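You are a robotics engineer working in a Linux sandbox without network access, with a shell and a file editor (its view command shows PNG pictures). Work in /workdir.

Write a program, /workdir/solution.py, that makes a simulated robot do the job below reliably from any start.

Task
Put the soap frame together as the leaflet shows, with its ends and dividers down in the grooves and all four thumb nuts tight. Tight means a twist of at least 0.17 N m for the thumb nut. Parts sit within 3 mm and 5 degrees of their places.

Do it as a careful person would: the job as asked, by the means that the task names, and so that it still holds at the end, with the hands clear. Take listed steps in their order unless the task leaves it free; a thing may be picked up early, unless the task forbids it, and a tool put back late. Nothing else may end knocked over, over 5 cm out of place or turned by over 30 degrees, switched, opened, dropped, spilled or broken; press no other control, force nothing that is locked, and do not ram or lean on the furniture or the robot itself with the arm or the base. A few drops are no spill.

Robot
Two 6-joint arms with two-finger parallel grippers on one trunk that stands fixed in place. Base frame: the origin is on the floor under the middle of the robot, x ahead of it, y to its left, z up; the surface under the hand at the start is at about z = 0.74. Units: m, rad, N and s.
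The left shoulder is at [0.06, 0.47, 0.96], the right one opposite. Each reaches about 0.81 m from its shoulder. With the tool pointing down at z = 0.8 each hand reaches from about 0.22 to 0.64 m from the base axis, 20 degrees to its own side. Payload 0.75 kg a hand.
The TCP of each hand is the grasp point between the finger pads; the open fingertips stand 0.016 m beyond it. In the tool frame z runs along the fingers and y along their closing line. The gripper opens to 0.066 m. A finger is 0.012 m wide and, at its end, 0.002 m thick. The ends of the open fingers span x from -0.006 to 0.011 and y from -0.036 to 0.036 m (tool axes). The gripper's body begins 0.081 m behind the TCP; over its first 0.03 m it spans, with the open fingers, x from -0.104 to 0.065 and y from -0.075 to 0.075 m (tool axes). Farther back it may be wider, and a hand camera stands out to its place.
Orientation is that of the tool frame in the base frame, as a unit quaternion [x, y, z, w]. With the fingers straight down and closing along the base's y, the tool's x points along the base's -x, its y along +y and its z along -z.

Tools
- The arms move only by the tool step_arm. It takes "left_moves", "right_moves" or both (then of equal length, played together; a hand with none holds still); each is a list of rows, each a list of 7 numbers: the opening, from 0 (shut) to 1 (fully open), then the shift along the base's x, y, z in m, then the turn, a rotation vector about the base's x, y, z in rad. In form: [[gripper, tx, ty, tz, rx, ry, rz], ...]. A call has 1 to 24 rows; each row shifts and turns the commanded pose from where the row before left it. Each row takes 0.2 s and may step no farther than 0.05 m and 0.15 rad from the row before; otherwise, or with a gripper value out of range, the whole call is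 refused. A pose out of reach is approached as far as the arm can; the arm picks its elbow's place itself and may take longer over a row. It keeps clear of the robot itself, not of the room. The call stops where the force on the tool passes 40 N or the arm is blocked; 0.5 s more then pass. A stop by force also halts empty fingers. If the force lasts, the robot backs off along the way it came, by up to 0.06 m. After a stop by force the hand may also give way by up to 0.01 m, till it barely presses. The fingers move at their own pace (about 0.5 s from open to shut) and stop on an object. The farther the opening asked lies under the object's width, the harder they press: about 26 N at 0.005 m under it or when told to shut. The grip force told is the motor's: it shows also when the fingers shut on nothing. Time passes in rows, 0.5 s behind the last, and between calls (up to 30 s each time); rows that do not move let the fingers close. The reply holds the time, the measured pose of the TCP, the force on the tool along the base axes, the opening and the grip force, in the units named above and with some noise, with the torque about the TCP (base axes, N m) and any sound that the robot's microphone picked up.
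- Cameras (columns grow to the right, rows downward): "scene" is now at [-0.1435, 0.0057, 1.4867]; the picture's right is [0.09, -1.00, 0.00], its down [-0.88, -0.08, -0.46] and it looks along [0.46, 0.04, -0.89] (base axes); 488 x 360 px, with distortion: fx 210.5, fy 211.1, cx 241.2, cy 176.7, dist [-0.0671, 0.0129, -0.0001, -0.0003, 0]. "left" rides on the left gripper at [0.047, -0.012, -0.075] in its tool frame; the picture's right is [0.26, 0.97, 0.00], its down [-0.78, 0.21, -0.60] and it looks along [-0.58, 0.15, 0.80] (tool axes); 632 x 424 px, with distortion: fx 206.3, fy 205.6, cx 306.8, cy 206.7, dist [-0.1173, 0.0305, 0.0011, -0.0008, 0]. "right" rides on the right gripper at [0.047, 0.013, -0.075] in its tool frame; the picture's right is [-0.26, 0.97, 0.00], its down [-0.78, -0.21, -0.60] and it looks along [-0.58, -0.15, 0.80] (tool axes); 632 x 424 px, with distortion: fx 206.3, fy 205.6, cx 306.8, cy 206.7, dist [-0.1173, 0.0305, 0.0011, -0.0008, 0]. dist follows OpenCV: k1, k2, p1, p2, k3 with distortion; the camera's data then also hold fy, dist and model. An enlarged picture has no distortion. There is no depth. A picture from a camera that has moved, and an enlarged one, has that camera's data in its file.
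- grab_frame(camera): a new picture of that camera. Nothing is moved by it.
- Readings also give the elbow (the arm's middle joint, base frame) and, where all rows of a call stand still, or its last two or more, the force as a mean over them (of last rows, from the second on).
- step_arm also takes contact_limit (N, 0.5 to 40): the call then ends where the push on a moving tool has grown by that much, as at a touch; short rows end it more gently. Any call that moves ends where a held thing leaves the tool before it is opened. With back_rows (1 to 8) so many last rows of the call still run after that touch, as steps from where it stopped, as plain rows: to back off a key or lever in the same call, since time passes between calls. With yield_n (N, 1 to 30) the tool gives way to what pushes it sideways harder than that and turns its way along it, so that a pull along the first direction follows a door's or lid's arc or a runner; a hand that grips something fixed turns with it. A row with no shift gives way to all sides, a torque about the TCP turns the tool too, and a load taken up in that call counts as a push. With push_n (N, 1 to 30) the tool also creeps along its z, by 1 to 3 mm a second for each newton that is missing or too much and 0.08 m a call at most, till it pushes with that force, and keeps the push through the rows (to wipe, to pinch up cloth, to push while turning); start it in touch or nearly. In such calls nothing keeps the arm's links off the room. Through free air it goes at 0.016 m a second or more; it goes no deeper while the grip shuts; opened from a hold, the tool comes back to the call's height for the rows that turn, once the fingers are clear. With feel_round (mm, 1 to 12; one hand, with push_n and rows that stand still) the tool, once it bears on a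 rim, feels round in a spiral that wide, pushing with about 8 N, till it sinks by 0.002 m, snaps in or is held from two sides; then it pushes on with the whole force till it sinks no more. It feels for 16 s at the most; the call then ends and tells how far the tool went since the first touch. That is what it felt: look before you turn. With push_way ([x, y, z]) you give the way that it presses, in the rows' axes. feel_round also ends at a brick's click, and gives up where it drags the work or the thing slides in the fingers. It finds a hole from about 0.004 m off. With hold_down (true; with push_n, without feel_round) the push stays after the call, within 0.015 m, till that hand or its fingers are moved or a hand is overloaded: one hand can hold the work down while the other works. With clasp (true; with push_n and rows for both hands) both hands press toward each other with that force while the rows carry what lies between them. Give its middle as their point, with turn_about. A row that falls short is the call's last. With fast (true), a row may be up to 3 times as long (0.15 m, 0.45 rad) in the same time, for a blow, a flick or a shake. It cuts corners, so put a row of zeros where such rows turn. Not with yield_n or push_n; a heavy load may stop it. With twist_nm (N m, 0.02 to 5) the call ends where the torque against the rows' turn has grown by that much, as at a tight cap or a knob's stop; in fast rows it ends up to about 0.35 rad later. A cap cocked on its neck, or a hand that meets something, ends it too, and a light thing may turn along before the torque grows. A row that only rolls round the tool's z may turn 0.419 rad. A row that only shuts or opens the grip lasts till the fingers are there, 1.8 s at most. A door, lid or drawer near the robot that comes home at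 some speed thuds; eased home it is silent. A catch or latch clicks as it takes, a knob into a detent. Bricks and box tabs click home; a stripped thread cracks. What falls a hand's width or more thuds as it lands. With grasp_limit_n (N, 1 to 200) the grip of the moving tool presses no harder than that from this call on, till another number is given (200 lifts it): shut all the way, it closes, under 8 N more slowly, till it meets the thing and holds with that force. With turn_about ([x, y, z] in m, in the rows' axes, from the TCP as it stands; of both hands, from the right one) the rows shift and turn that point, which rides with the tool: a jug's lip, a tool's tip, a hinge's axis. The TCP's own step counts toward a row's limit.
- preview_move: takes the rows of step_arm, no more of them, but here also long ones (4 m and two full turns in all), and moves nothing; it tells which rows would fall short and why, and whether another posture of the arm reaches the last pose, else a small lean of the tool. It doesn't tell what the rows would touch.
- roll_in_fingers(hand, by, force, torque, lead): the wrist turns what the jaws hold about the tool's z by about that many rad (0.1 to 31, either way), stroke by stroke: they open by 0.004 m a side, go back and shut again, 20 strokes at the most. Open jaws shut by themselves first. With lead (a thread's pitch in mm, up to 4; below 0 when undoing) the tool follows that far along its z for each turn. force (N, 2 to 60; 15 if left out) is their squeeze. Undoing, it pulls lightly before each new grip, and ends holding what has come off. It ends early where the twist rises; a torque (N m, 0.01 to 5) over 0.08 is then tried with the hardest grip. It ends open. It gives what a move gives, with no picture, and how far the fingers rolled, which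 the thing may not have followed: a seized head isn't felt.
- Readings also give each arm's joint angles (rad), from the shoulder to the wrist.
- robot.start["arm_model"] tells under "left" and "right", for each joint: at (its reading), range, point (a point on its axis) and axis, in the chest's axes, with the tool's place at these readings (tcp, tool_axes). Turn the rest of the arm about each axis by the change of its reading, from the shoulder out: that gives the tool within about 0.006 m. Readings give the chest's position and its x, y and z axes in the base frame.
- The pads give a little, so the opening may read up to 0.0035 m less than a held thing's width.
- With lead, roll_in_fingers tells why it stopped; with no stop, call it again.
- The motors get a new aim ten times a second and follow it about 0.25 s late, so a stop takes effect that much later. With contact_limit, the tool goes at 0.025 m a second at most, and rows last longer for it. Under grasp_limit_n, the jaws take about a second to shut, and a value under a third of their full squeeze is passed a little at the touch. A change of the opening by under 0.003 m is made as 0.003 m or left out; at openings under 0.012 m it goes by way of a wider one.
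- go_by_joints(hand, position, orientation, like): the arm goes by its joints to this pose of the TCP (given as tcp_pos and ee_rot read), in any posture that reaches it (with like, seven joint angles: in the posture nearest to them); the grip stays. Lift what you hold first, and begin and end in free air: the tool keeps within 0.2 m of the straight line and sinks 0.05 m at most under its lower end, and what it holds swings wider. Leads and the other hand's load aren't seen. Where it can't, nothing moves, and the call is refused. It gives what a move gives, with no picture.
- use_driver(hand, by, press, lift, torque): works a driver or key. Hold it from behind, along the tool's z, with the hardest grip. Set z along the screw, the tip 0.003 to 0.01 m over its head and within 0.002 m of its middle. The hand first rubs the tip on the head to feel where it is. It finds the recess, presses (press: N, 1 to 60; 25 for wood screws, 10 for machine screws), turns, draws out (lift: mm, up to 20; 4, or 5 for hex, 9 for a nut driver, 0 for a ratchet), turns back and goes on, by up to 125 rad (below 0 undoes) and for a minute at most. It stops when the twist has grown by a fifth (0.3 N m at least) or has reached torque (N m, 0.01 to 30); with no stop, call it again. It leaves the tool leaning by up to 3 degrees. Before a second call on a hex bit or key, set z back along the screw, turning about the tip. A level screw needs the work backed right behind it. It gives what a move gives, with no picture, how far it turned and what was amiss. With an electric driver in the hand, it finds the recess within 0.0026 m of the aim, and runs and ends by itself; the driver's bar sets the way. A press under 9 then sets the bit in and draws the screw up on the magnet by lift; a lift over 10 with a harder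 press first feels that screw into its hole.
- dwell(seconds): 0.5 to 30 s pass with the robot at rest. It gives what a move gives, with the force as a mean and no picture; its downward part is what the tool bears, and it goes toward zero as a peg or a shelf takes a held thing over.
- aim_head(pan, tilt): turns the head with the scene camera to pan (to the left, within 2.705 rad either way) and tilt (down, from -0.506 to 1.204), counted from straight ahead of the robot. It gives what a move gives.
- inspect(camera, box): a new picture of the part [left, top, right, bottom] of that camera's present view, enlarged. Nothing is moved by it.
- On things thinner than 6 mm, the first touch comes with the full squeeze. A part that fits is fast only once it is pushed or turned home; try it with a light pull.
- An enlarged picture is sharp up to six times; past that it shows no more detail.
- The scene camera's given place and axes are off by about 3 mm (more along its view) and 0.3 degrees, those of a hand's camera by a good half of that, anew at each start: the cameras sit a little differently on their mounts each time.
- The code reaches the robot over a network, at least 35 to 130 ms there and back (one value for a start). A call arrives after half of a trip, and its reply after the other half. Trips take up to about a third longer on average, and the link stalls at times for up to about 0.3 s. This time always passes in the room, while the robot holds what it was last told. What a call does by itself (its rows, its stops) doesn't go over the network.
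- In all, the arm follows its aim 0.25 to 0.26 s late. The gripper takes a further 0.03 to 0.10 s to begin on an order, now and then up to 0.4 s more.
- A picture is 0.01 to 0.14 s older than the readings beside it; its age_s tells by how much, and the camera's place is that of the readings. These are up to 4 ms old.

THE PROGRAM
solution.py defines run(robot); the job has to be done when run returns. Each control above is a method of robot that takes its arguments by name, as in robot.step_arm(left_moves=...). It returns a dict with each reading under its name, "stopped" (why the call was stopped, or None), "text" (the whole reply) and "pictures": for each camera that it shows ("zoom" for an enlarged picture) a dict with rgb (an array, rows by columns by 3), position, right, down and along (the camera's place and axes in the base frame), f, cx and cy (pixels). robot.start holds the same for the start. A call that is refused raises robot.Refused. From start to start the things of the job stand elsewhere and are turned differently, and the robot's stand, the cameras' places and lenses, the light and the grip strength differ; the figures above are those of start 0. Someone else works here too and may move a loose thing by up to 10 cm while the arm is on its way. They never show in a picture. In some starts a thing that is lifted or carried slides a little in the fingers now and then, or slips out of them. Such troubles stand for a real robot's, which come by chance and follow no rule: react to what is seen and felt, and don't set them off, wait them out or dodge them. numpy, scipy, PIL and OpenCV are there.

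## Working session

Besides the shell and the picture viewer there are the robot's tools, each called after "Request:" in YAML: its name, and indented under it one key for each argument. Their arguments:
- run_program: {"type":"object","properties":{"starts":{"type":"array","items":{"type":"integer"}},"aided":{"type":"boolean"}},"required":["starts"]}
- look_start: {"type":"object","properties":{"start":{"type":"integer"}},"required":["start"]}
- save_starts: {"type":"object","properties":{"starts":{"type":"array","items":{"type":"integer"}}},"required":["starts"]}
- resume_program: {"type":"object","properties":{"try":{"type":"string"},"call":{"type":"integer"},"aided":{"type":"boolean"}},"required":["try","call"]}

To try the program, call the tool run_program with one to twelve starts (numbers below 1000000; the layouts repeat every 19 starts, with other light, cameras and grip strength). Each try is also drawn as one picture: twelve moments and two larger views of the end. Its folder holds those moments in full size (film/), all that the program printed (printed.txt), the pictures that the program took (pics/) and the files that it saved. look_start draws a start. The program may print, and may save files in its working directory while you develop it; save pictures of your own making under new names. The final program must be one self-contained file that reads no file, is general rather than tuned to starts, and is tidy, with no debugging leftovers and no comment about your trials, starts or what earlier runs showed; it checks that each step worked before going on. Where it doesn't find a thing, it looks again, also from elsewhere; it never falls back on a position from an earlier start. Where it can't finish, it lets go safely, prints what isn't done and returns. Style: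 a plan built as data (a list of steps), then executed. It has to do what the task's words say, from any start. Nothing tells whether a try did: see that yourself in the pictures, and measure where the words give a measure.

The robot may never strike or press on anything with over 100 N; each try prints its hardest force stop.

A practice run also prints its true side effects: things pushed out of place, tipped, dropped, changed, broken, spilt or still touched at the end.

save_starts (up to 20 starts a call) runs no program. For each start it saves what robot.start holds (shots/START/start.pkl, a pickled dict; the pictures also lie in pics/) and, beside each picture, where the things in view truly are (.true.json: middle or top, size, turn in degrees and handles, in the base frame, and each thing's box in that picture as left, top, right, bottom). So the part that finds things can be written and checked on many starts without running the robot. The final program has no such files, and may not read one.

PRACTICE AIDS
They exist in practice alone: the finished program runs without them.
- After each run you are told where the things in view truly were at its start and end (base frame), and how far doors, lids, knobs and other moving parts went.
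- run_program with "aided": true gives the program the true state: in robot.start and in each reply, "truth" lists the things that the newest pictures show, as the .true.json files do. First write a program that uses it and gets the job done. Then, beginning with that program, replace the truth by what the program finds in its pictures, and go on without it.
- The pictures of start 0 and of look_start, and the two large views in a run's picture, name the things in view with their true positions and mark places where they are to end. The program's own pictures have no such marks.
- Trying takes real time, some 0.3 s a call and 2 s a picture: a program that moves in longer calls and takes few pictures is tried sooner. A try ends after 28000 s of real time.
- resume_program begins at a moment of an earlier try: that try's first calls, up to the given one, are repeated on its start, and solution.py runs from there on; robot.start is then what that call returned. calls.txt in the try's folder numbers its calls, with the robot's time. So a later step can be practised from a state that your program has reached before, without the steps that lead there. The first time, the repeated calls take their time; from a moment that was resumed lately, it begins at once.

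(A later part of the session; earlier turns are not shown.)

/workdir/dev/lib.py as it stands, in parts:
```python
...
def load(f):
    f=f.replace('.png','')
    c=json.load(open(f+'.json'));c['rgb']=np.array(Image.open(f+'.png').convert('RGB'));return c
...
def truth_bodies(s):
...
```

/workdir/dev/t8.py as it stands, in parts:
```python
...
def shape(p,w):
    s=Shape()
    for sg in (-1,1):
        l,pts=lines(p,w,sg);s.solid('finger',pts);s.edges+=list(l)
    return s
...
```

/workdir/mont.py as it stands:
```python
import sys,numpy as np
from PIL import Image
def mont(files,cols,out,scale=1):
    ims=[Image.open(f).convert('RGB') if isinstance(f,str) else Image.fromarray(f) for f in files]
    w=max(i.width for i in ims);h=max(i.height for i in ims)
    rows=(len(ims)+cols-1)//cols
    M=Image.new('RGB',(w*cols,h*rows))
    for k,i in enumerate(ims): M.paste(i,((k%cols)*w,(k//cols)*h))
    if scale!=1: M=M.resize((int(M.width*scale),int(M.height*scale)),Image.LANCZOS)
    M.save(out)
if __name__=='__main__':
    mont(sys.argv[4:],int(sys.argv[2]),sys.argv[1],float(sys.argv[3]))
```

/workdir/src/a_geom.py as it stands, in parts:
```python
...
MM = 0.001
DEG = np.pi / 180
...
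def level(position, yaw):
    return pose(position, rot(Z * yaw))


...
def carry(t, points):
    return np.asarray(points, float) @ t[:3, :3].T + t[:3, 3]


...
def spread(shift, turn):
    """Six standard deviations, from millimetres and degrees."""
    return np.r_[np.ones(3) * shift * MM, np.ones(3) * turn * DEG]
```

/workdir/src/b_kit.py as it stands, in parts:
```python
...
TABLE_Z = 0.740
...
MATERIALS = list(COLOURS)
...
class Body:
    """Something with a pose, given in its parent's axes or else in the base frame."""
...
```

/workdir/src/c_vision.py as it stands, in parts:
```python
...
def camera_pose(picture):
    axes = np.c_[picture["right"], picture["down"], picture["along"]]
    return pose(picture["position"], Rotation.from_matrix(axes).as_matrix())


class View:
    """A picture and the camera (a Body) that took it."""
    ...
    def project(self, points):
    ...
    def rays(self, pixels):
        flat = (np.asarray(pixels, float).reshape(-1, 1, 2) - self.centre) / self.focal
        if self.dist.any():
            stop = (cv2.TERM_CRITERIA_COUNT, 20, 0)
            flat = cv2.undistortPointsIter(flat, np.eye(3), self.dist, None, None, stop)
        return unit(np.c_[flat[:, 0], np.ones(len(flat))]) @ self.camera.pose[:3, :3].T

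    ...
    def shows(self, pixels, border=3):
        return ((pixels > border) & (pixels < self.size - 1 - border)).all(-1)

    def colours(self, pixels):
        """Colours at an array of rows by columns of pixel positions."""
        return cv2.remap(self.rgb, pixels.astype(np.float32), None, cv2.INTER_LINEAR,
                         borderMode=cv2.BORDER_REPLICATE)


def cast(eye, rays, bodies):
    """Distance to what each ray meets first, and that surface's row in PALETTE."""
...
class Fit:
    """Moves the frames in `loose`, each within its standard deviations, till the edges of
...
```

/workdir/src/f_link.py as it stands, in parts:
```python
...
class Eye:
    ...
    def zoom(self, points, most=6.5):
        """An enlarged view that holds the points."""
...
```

Request:
run_program:
  starts: [10,11,12,13,14,15,16,17,18]
  aided: true

```text
start 10: the program ran to its end; ended at 9 s after 9 calls; force stops 0; side effects: none; picture: runs/014_start10/film.png
truly, at the start (base frame, m): studded frame base middle [0.384, 0.208, 0.795], turned -90.0 degrees; grooved side middle [0.237, 0.313, 0.779], turned -96.0 degrees; grooved side middle [0.522, 0.507, 0.779], turned 17.0 degrees; end board middle [0.304, 0.023, 0.779], turned -90.0 degrees; end board middle [0.305, -0.023, 0.779], turned -90.0 degrees; divider middle [0.305, -0.069, 0.779], turned -90.0 degrees; divider middle [0.305, -0.115, 0.779], turned -90.0 degrees; divider middle [0.305, -0.161, 0.779], turned -90.0 degrees; thumb nut middle [0.554, -0.071, 0.757], turned 73.0 degrees; thumb nut middle [0.505, -0.221, 0.75], turned -154.0 degrees; thumb nut middle [0.482, 0.128, 0.757], turned -24.0 degrees; thumb nut middle [0.512, 0.069, 0.757], turned -64.0 degrees; soap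 frame work board middle [0.384, 0.208, 0.751], turned -90.0 degrees; soap frame leaflet middle [0.709, 0.085, 0.873], turned -86.0 degrees
truly, at the end (base frame, m): studded frame base middle [0.384, 0.208, 0.795], turned -90.0 degrees; grooved side middle [0.237, 0.313, 0.779], turned -96.0 degrees; grooved side middle [0.522, 0.507, 0.779], turned 17.0 degrees; end board middle [0.304, 0.023, 0.779], turned -90.0 degrees; end board middle [0.305, -0.023, 0.779], turned -90.0 degrees; divider middle [0.305, -0.069, 0.779], turned -90.0 degrees; divider middle [0.305, -0.115, 0.779], turned -90.0 degrees; divider middle [0.305, -0.161, 0.779], turned -90.0 degrees; thumb nut middle [0.554, -0.071, 0.757], turned 73.0 degrees; thumb nut middle [0.505, -0.221, 0.75], turned -154.0 degrees; thumb nut middle [0.482, 0.128, 0.757], turned -24.0 degrees; thumb nut middle [0.512, 0.069, 0.757], turned -64.0 degrees

start 11: the program ran to its end; ended at 8 s after 9 calls; force stops 0; side effects: none; picture: runs/014_start11/film.png
truly, at the start (base frame, m): studded frame base middle [0.389, 0.084, 0.795], turned 95.0 degrees; grooved side middle [0.483, 0.391, 0.779], turned 87.0 degrees; grooved side middle [0.547, 0.303, 0.779], turned -88.0 degrees; end board middle [0.365, -0.138, 0.779], turned -88.0 degrees; end board middle [0.367, -0.183, 0.779], turned -88.0 degrees; divider middle [0.368, -0.229, 0.779], turned -88.0 degrees; divider middle [0.37, -0.275, 0.779], turned -88.0 degrees; divider middle [0.371, -0.321, 0.779], turned -88.0 degrees; thumb nut middle [0.535, 0.074, 0.757], turned -130.0 degrees; thumb nut middle [0.574, -0.242, 0.757], turned -140.0 degrees; thumb nut middle [0.549, -0.318, 0.757], turned 145.0 degrees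; thumb nut middle [0.301, -0.351, 0.757], turned -56.0 degrees; soap frame work board middle [0.44, 0.05, 0.751], turned -88.0 degrees
truly, at the end (base frame, m): studded frame base middle [0.389, 0.084, 0.795], turned 95.0 degrees; grooved side middle [0.483, 0.391, 0.779], turned 87.0 degrees; grooved side middle [0.547, 0.303, 0.779], turned -88.0 degrees; end board middle [0.365, -0.138, 0.779], turned -88.0 degrees; end board middle [0.367, -0.183, 0.779], turned -88.0 degrees; divider middle [0.368, -0.229, 0.779], turned -88.0 degrees; divider middle [0.37, -0.275, 0.779], turned -88.0 degrees; divider middle [0.371, -0.321, 0.779], turned -88.0 degrees; thumb nut middle [0.535, 0.074, 0.757], turned -130.0 degrees; thumb nut middle [0.574, -0.242, 0.757], turned -140.0 degrees; thumb nut middle [0.549, -0.318, 0.757], turned 145.0 degrees; thumb nut middle [0.301, -0.351, 0.757], turned -56.0 degrees

start 12: the program ran to its end; ended at 8 s after 9 calls; force stops 0; side effects: none; picture: runs/014_start12/film.png
truly, at the start (base frame, m): studded frame base middle [0.412, 0.237, 0.795], turned 81.0 degrees; grooved side middle [0.413, 0.566, 0.779], turned -80.0 degrees; grooved side middle [0.599, 0.564, 0.779], turned 134.0 degrees; end board middle [0.373, 0.055, 0.779], turned -90.0 degrees; end board middle [0.373, 0.009, 0.779], turned -90.0 degrees; divider middle [0.373, -0.037, 0.779], turned -90.0 degrees; divider middle [0.373, -0.083, 0.779], turned -90.0 degrees; divider middle [0.373, -0.129, 0.779], turned -90.0 degrees; thumb nut middle [0.605, 0.159, 0.757], turned -88.0 degrees; thumb nut middle [0.326, -0.19, 0.75], turned 175.0 degrees; thumb nut middle [0.564, 0.109, 0.757], turned -165.0 degrees; thumb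 nut middle [0.596, -0.074, 0.757], turned 81.0 degrees; soap frame work board middle [0.453, 0.24, 0.751], turned -90.0 degrees
truly, at the end (base frame, m): studded frame base middle [0.412, 0.237, 0.795], turned 81.0 degrees; grooved side middle [0.413, 0.566, 0.779], turned -80.0 degrees; grooved side middle [0.599, 0.564, 0.779], turned 134.0 degrees; end board middle [0.373, 0.055, 0.779], turned -90.0 degrees; end board middle [0.373, 0.009, 0.779], turned -90.0 degrees; divider middle [0.373, -0.037, 0.779], turned -90.0 degrees; divider middle [0.373, -0.083, 0.779], turned -90.0 degrees; divider middle [0.373, -0.129, 0.779], turned -90.0 degrees; thumb nut middle [0.605, 0.159, 0.757], turned -88.0 degrees; thumb nut middle [0.326, -0.19, 0.75], turned 175.0 degrees; thumb nut middle [0.564, 0.109, 0.757], turned -165.0 degrees; thumb nut middle [0.596, -0.074, 0.757], turned 81.0 degrees

start 13: the program ran to its end; ended at 9 s after 9 calls; force stops 0; side effects: none; picture: runs/014_start13/film.png
truly, at the start (base frame, m): studded frame base middle [0.414, 0.119, 0.795], turned 15.0 degrees; grooved side middle [0.393, 0.282, 0.779], turned 7.0 degrees; grooved side middle [0.513, 0.45, 0.779], turned 171.0 degrees; end board middle [0.348, -0.072, 0.779], turned -91.0 degrees; end board middle [0.347, -0.118, 0.779], turned -91.0 degrees; divider middle [0.347, -0.164, 0.779], turned -91.0 degrees; divider middle [0.346, -0.21, 0.779], turned -91.0 degrees; divider middle [0.346, -0.256, 0.779], turned -91.0 degrees; thumb nut middle [0.403, -0.305, 0.757], turned 110.0 degrees; thumb nut middle [0.581, -0.106, 0.757], turned 141.0 degrees; thumb nut middle [0.528, -0.027, 0.757], turned 59.0 degrees; thumb nut middle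 [0.343, -0.302, 0.757], turned 131.0 degrees; soap frame work board middle [0.43, 0.112, 0.751], turned -91.0 degrees
truly, at the end (base frame, m): studded frame base middle [0.414, 0.119, 0.795], turned 15.0 degrees; grooved side middle [0.393, 0.282, 0.779], turned 7.0 degrees; grooved side middle [0.513, 0.45, 0.779], turned 171.0 degrees; end board middle [0.348, -0.072, 0.779], turned -91.0 degrees; end board middle [0.347, -0.118, 0.779], turned -91.0 degrees; divider middle [0.347, -0.164, 0.779], turned -91.0 degrees; divider middle [0.346, -0.21, 0.779], turned -91.0 degrees; divider middle [0.346, -0.256, 0.779], turned -91.0 degrees; thumb nut middle [0.403, -0.305, 0.757], turned 110.0 degrees; thumb nut middle [0.581, -0.106, 0.757], turned 141.0 degrees; thumb nut middle [0.528, -0.027, 0.757], turned 59.0 degrees; thumb nut middle [0.343, -0.302, 0.757], turned 131.0 degrees

start 14: the program ran to its end; ended at 8 s after 9 calls; force stops 0; side effects: none; picture: runs/014_start14/film.png
truly, at the start (base frame, m): studded frame base middle [0.394, 0.005, 0.795], turned -175.0 degrees; grooved side middle [0.438, 0.326, 0.779], turned -121.0 degrees; grooved side middle [0.286, 0.227, 0.779], turned -94.0 degrees; end board middle [0.348, -0.124, 0.779], turned -90.0 degrees; end board middle [0.348, -0.17, 0.779], turned -90.0 degrees; divider middle [0.348, -0.216, 0.779], turned -90.0 degrees; divider middle [0.348, -0.262, 0.779], turned -90.0 degrees; divider middle [0.347, -0.308, 0.779], turned -90.0 degrees; thumb nut middle [0.386, -0.386, 0.748], turned 13.0 degrees; thumb nut middle [0.539, -0.191, 0.757], turned -133.0 degrees; thumb nut middle [0.437, -0.136, 0.757], turned -93.0 degrees; thumb nut middle [0.519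, -0.352, 0.757], turned 175.0 degrees; soap frame work board middle [0.43, 0.061, 0.751], turned -90.0 degrees
truly, at the end (base frame, m): studded frame base middle [0.394, 0.005, 0.795], turned -175.0 degrees; grooved side middle [0.438, 0.326, 0.779], turned -121.0 degrees; grooved side middle [0.286, 0.227, 0.779], turned -94.0 degrees; end board middle [0.348, -0.124, 0.779], turned -90.0 degrees; end board middle [0.348, -0.17, 0.779], turned -90.0 degrees; divider middle [0.348, -0.216, 0.779], turned -90.0 degrees; divider middle [0.348, -0.262, 0.779], turned -90.0 degrees; divider middle [0.347, -0.308, 0.779], turned -90.0 degrees; thumb nut middle [0.386, -0.386, 0.748], turned 13.0 degrees; thumb nut middle [0.539, -0.191, 0.757], turned -133.0 degrees; thumb nut middle [0.437, -0.136, 0.757], turned -93.0 degrees; thumb nut middle [0.519, -0.352, 0.757], turned 175.0 degrees

start 15: the program ran to its end; ended at 8 s after 9 calls; force stops 0; side effects: none; picture: runs/014_start15/film.png
truly, at the start (base frame, m): studded frame base middle [0.525, 0.108, 0.795], turned 88.0 degrees; grooved side middle [0.4, 0.397, 0.779], turned 103.0 degrees; grooved side middle [0.586, 0.412, 0.779], turned 11.0 degrees; end board middle [0.348, -0.097, 0.779], turned -90.0 degrees; end board middle [0.348, -0.143, 0.779], turned -90.0 degrees; divider middle [0.347, -0.189, 0.779], turned -90.0 degrees; divider middle [0.347, -0.235, 0.779], turned -90.0 degrees; divider middle [0.347, -0.281, 0.779], turned -90.0 degrees; thumb nut middle [0.324, 0.138, 0.757], turned -66.0 degrees; thumb nut middle [0.397, -0.043, 0.757], turned 13.0 degrees; thumb nut middle [0.529, -0.12, 0.757], turned -60.0 degrees; thumb nut middle [0.267, -0.28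, 0.757], turned 109.0 degrees; soap frame work board middle [0.429, 0.088, 0.751], turned -90.0 degrees
truly, at the end (base frame, m): studded frame base middle [0.525, 0.108, 0.795], turned 88.0 degrees; grooved side middle [0.4, 0.397, 0.779], turned 103.0 degrees; grooved side middle [0.586, 0.412, 0.779], turned 11.0 degrees; end board middle [0.348, -0.097, 0.779], turned -90.0 degrees; end board middle [0.348, -0.143, 0.779], turned -90.0 degrees; divider middle [0.347, -0.189, 0.779], turned -90.0 degrees; divider middle [0.347, -0.235, 0.779], turned -90.0 degrees; divider middle [0.347, -0.281, 0.779], turned -90.0 degrees; thumb nut middle [0.324, 0.138, 0.757], turned -66.0 degrees; thumb nut middle [0.397, -0.043, 0.757], turned 13.0 degrees; thumb nut middle [0.529, -0.12, 0.757], turned -60.0 degrees; thumb nut middle [0.267, -0.28, 0.757], turned 109.0 degrees

start 16: the program ran to its end; ended at 8 s after 9 calls; force stops 0; side effects: none; picture: runs/014_start16/film.png
truly, at the start (base frame, m): studded frame base middle [0.493, 0.173, 0.795], turned -114.0 degrees; grooved side middle [0.328, 0.433, 0.779], turned -89.0 degrees; grooved side middle [0.455, 0.499, 0.779], turned 78.0 degrees; end board middle [0.367, -0.002, 0.779], turned -89.0 degrees; end board middle [0.367, -0.048, 0.779], turned -89.0 degrees; divider middle [0.367, -0.094, 0.779], turned -89.0 degrees; divider middle [0.368, -0.14, 0.779], turned -89.0 degrees; divider middle [0.368, -0.186, 0.779], turned -89.0 degrees; thumb nut middle [0.529, -0.048, 0.757], turned 6.0 degrees; thumb nut middle [0.469, -0.13, 0.757], turned 96.0 degrees; thumb nut middle [0.298, -0.061, 0.757], turned 4.0 degrees; thumb nut middle [0.548, -0.148, 0.757], turned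 136.0 degrees; soap frame work board middle [0.445, 0.184, 0.751], turned -89.0 degrees; soap frame leaflet middle [0.763, 0.161, 0.873], turned -97.0 degrees
truly, at the end (base frame, m): studded frame base middle [0.493, 0.173, 0.795], turned -114.0 degrees; grooved side middle [0.328, 0.433, 0.779], turned -89.0 degrees; grooved side middle [0.455, 0.499, 0.779], turned 78.0 degrees; end board middle [0.367, -0.002, 0.779], turned -89.0 degrees; end board middle [0.367, -0.048, 0.779], turned -89.0 degrees; divider middle [0.367, -0.094, 0.779], turned -89.0 degrees; divider middle [0.368, -0.14, 0.779], turned -89.0 degrees; divider middle [0.368, -0.186, 0.779], turned -89.0 degrees; thumb nut middle [0.529, -0.048, 0.757], turned 6.0 degrees; thumb nut middle [0.469, -0.13, 0.757], turned 96.0 degrees; thumb nut middle [0.298, -0.061, 0.757], turned 4.0 degrees; thumb nut middle [0.548, -0.148, 0.757], turned 136.0 degrees

start 17: the program ran to its end; ended at 9 s after 9 calls; force stops 0; side effects: none; picture: runs/014_start17/film.png
truly, at the start (base frame, m): studded frame base middle [0.441, 0.222, 0.795], turned -18.0 degrees; grooved side middle [0.444, 0.499, 0.779], turned 94.0 degrees; grooved side middle [0.529, 0.492, 0.779], turned -106.0 degrees; end board middle [0.389, 0.0, 0.779], turned -90.0 degrees; end board middle [0.389, -0.046, 0.779], turned -90.0 degrees; divider middle [0.389, -0.092, 0.779], turned -90.0 degrees; divider middle [0.389, -0.138, 0.779], turned -90.0 degrees; divider middle [0.389, -0.184, 0.779], turned -90.0 degrees; thumb nut middle [0.591, -0.069, 0.757], turned 35.0 degrees; thumb nut middle [0.537, -0.1, 0.757], turned -53.0 degrees; thumb nut middle [0.353, 0.066, 0.757], turned -30.0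 degrees; thumb nut middle [0.576, -0.204, 0.757], turned 93.0 degrees; soap frame work board middle [0.468, 0.185, 0.751], turned -90.0 degrees
truly, at the end (base frame, m): studded frame base middle [0.441, 0.222, 0.795], turned -18.0 degrees; grooved side middle [0.444, 0.499, 0.779], turned 94.0 degrees; grooved side middle [0.529, 0.492, 0.779], turned -106.0 degrees; end board middle [0.389, 0.0, 0.779], turned -90.0 degrees; end board middle [0.389, -0.046, 0.779], turned -90.0 degrees; divider middle [0.389, -0.092, 0.779], turned -90.0 degrees; divider middle [0.389, -0.138, 0.779], turned -90.0 degrees; divider middle [0.389, -0.184, 0.779], turned -90.0 degrees; thumb nut middle [0.591, -0.069, 0.757], turned 35.0 degrees; thumb nut middle [0.537, -0.1, 0.757], turned -53.0 degrees; thumb nut middle [0.353, 0.066, 0.757], turned -30.0 degrees; thumb nut middle [0.576, -0.204, 0.757], turned 93.0 degrees

start 18: the program ran to its end; ended at 9 s after 9 calls; force stops 0; side effects: none; picture: runs/014_start18/film.png
truly, at the start (base frame, m): studded frame base middle [0.415, 0.066, 0.795], turned -172.0 degrees; grooved side middle [0.351, 0.342, 0.779], turned -90.0 degrees; grooved side middle [0.486, 0.317, 0.779], turned -55.0 degrees; end board middle [0.356, -0.122, 0.779], turned -90.0 degrees; end board middle [0.356, -0.168, 0.779], turned -90.0 degrees; divider middle [0.357, -0.214, 0.779], turned -90.0 degrees; divider middle [0.357, -0.26, 0.779], turned -90.0 degrees; divider middle [0.357, -0.306, 0.779], turned -90.0 degrees; thumb nut middle [0.581, -0.135, 0.757], turned 124.0 degrees; thumb nut middle [0.557, -0.307, 0.757], turned 102.0 degrees; thumb nut middle [0.434, -0.258, 0.757], turned -131.0 degrees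; thumb nut middle [0.569, -0.247, 0.757], turned -98.0 degrees; soap frame work board middle [0.435, 0.064, 0.751], turned -90.0 degrees
truly, at the end (base frame, m): studded frame base middle [0.415, 0.066, 0.795], turned -172.0 degrees; grooved side middle [0.351, 0.342, 0.779], turned -90.0 degrees; grooved side middle [0.486, 0.317, 0.779], turned -55.0 degrees; end board middle [0.356, -0.122, 0.779], turned -90.0 degrees; end board middle [0.356, -0.168, 0.779], turned -90.0 degrees; divider middle [0.357, -0.214, 0.779], turned -90.0 degrees; divider middle [0.357, -0.26, 0.779], turned -90.0 degrees; divider middle [0.357, -0.306, 0.779], turned -90.0 degrees; thumb nut middle [0.581, -0.135, 0.757], turned 124.0 degrees; thumb nut middle [0.557, -0.307, 0.757], turned 102.0 degrees; thumb nut middle [0.434, -0.258, 0.757], turned -131.0 degrees; thumb nut middle [0.569, -0.247, 0.757], turned -98.0 degrees
```

View /workdir/pics/m1.png

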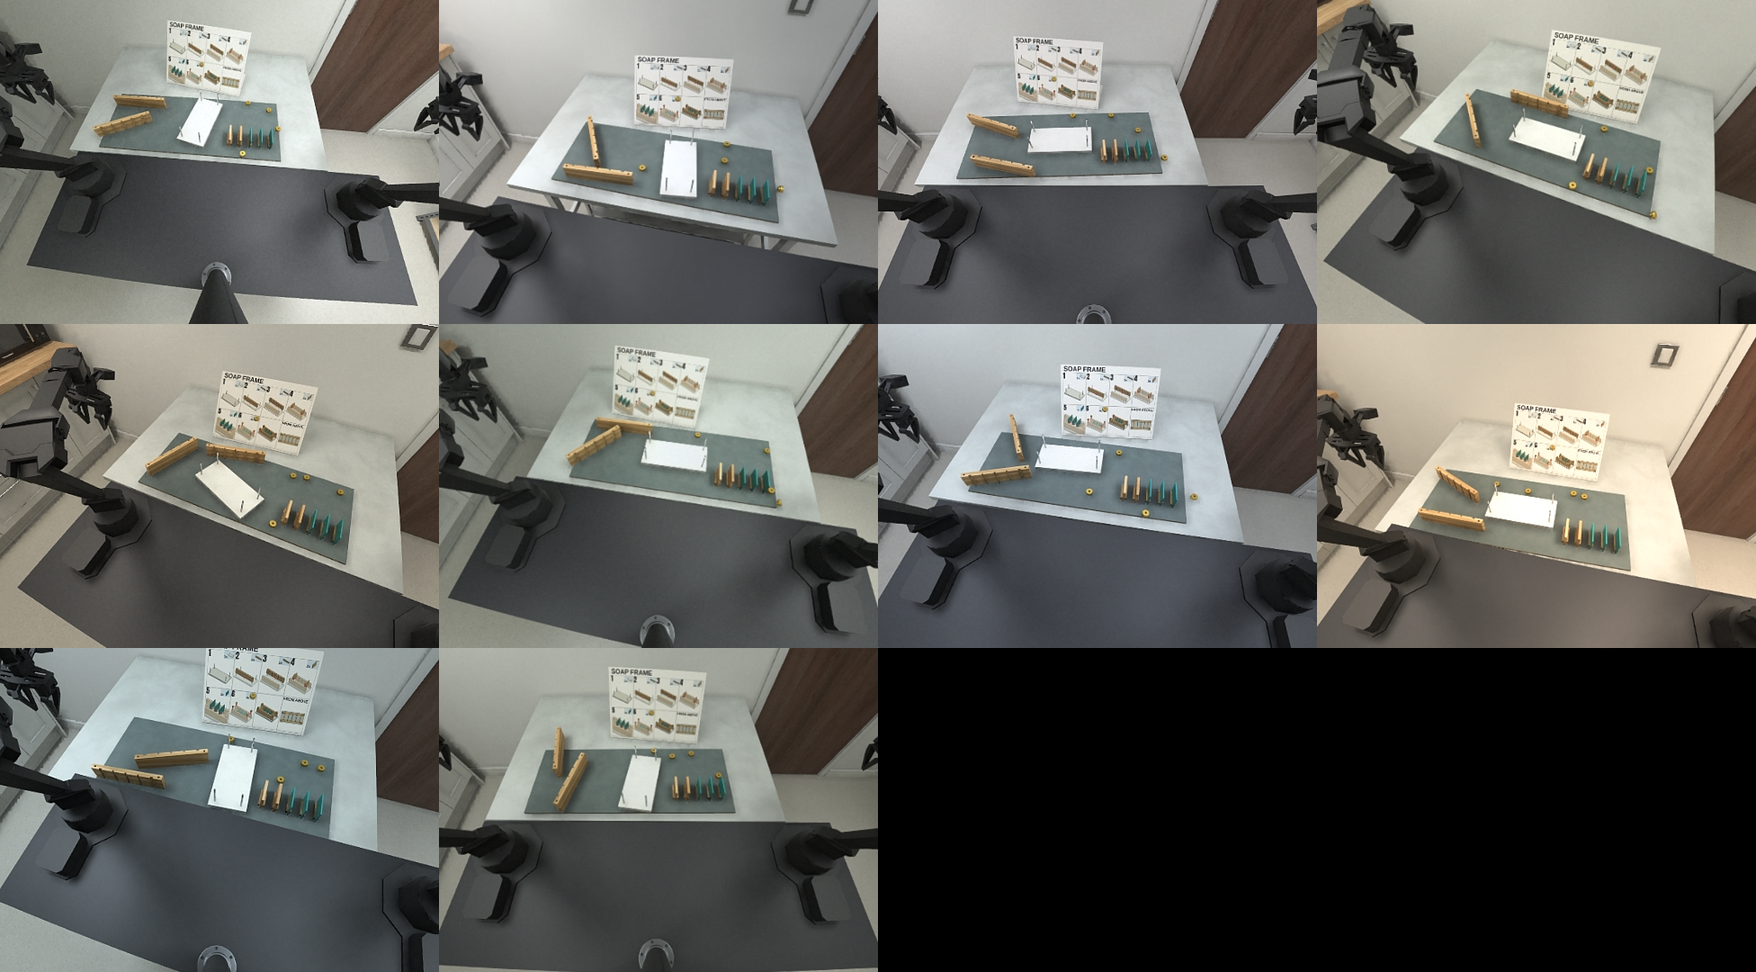

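```bash
cd /workdir && cat > dev/t14.py <<'EOF'
exec(open('/workdir/dev/lib.py').read())
def survey(s):
    d=glob.glob(f'/workdir/runs/0{"09" if s<10 else "14"}_start{s}/pics')[0]
    w=load(sorted(glob.glob(d+'/*scene.png'))[-1]);head=Body('head',camera_pose(w))
    return View(w,head),[View(load(f),head) for f in sorted(glob.glob(d+'/*zoom.png'))]
if __name__=='__main__':
    ims=[]
    for s in range(19):
        w,V=survey(s)
        B=truth_bodies(s)
        ALL=B+[Body('trunk'),Body('table')]
        f=Fit(V,B,ALL,{w.camera:spread(4,.4)})
        cols={}
        for v in V:
            g=np.stack(np.meshgrid(np.arange(2,486,2),np.arange(2,358,2)),-1)
            d,l=cast(v.camera.place,v.rays(g.reshape(-1,2)),ALL);l=l.reshape(g.shape[:2]).astype('u1')
            k=np.ones((2,2),'u1');ok=cv2.erode(l,k)==cv2.dilate(l,k)
            c=v.colours(g)
            for i in np.unique(l): cols.setdefault(i,[]).append(c[ok&(l==i)])
        med={i:np.median(np.vstack(c),0) for i,c in cols.items() if len(np.vstack(c))>5}
        gain=np.array([92,106,104])/med[2]
        print(s,med[2].astype(int),' '.join(f"{MATERIALS[i//2][:2]}{i%2}:{','.join(str(int(x)) for x in med[i]*gain)}" for i in (0,4,6,7,10,11,12,13) if i in med))
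        if s in(3,4,5,7,10,16):
            T={3:(0.744,0.125,-84),4:(0.765,0.202,-85),5:(0.732,0.162,-95),7:(0.726,0.102,-90),10:(0.709,0.085,-86),16:(0.763,0.161,-97)}[s]
            at=level((T[0],T[1],TABLE_Z),T[2]*DEG)
            u,t=np.meshgrid(np.arange(-250,250)*MM,np.arange(310,-30,-1)/282)
            P=carry(at,np.stack([u,-0.0965*(1-t),0.265*t],-1))
            im=w.colours(w.project(P))
            for v in V:
                px=v.project(P);m=v.shows(px);im[m]=v.colours(px)[m]
            ims.append(im.astype('u1'))
    mont(ims,3,'pics/m1.png')
EOF
python3 dev/t14.py
```

```text
0 [102 114 111] ta0:171,180,174 wh0:202,213,209 wo0:197,172,120 wo1:108,92,60 te0:83,189,187 te1:51,87,76 br0:202,177,81 br1:94,89,37
1 [ 95 104 104] ta0:170,184,181 wh0:209,223,217 wo0:213,185,132 wo1:92,79,53 te0:69,151,151 te1:40,88,83 br0:166,146,64 br1:74,73,36
2 [83 91 92] ta0:193,207,200 wh0:213,225,217 wo0:217,185,130 wo1:115,95,64 te0:75,184,179 te1:47,101,93 br0:187,161,68 br1:84,80,33
3 [106 117 111] ta0:165,176,171 wh0:217,229,223 wo0:194,165,117 wo1:97,81,54 te0:66,145,141 te1:46,85,76 br0:161,141,65 br1:76,69,30
4 [ 96 104  96] ta0:171,181,179 wh0:225,236,232 wo0:199,169,118 wo1:98,82,55 te0:67,150,150 te1:39,80,74 br0:161,139,60 br1:72,67,28
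5 [ 94 106 100] ta0:160,171,167 wh0:206,217,215 wo0:189,162,112 wo1:98,84,57 te0:79,178,177 te1:36,76,69 br0:173,151,69 br1:84,79,32
6 [ 96 110 115] ta0:171,182,175 wh0:195,204,194 wo0:198,168,119 wo1:92,77,52 te0:71,166,161 te1:44,86,79 br0:170,146,65 br1:138,120,56
7 [129 130 114] ta0:169,180,176 wh0:181,204,206 wo0:181,166,120 wo1:94,80,55 te0:79,174,175 te1:47,88,82 br0:147,129,57 br1:68,64,27
8 [ 92 110 112] ta0:166,174,169 wh0:225,231,222 wo0:188,157,109 wo1:70,57,38 te0:63,146,142 te1:38,80,74 br0:160,136,59 br1:69,62,26
9 [86 98 93] ta0:169,177,173 wh0:224,232,230 wo0:193,163,114 wo1:101,83,54 te0:65,151,149 te1:37,80,73 br0:164,140,59 br1:74,68,26
10 [89 96 91] ta0:165,176,172 wh0:221,235,230 wo0:187,160,109 wo1:89,76,51 te0:63,149,147 te1:44,90,83 br0:166,144,60 br1:72,68,27
11 [ 90 100  97] ta0:167,178,171 wh0:229,239,231 wo0:199,168,115 wo1:99,82,55 te0:61,155,151 te1:32,77,71 br0:165,143,62 br1:75,69,28
12 [ 99 114 118] ta0:170,179,173 wh0:218,224,215 wo0:204,172,122 wo1:104,87,59 te0:68,145,140 te1:45,85,78 br0:149,128,55 br1:72,66,28
13 [124 134 129] ta0:166,178,174 wh0:189,201,205 wo0:188,169,121 wo1:100,86,59 te0:66,151,149 te1:40,82,76 br0:158,138,61 br1:75,70,30
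14 [ 90 102 103] ta0:161,171,166 wh0:234,243,236 wo0:201,170,118 wo1:108,90,61 te0:62,148,145 te1:36,83,77 br0:136,115,50 br1:92,83,38
15 [ 99 107 104] ta0:163,172,168 wh0:224,233,231 wo0:197,166,117 wo1:91,77,52 te0:63,146,144 te1:36,84,79 br0:169,146,66 br1:73,67,29
16 [105 114 110] ta0:169,178,173 wh0:191,201,198 wo0:191,166,120 wo1:104,88,59 te0:75,176,175 te1:49,85,78 br0:191,170,81 br1:84,79,37
17 [101 108 103] ta0:165,175,172 wh0:217,226,225 wo0:193,163,115 wo1:92,76,52 te0:64,149,148 te1:44,80,73 br0:161,139,63 br1:73,67,27
18 [ 91 101  94] ta0:163,173,171 wh0:223,231,230 wo0:196,164,113 wo1:75,62,40 te0:63,146,146 te1:32,73,68 br0:151,130,55 br1:69,64,25
```

View /workdir/pics/m1.png

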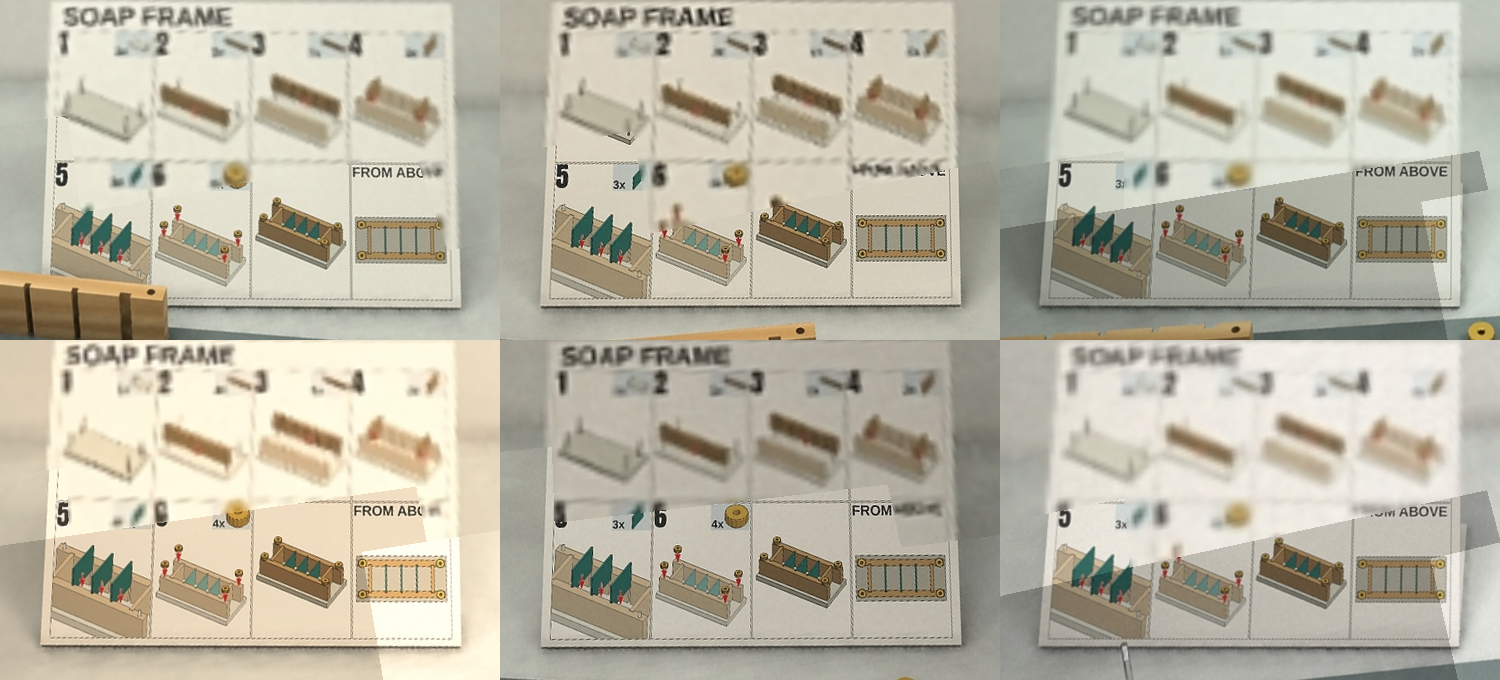

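```bash
cd /workdir && cat > dev/t15.py <<'EOF'
__name__='x';exec(open('/workdir/dev/t14.py').read())
acc=[]
for s,T in {3:(0.744,0.125,-84),4:(0.765,0.202,-85),5:(0.732,0.162,-95),7:(0.726,0.102,-90),10:(0.709,0.085,-86),16:(0.763,0.161,-97)}.items():
    w,V=survey(s);B=truth_bodies(s);ALL=B+[Body('trunk'),Body('table')]
    Fit(V,B,ALL,{w.camera:spread(4,.4)})
    at=level((T[0],T[1],TABLE_Z),T[2]*DEG)
    u,t=np.meshgrid(np.arange(-250,250)*MM,np.arange(320,-30,-1)*MM)
    P=carry(at,np.stack([u,-0.0965+t*.5,0.002+t*.866],-1))
    acc.append(w.colours(w.project(P)))
m=np.median(acc,0);g=m.mean(2)
bh=cv2.morphologyEx(g.astype('f4'),cv2.MORPH_BLACKHAT,np.ones((15,15)))
from scipy.signal import find_peaks
print(find_peaks(np.percentile(bh[40:310],30,axis=0),1.5,distance=8)[0]-250, 320-find_peaks(np.percentile(bh[:,60:440],30,axis=1),1.5,distance=5)[0])
Image.fromarray(m.astype('u1')).save('pics/m1.png')
EOF
python3 dev/t15.py
```

```text
[-102   -2  101  201  216] [273 185 141  76  67  59   1]
```

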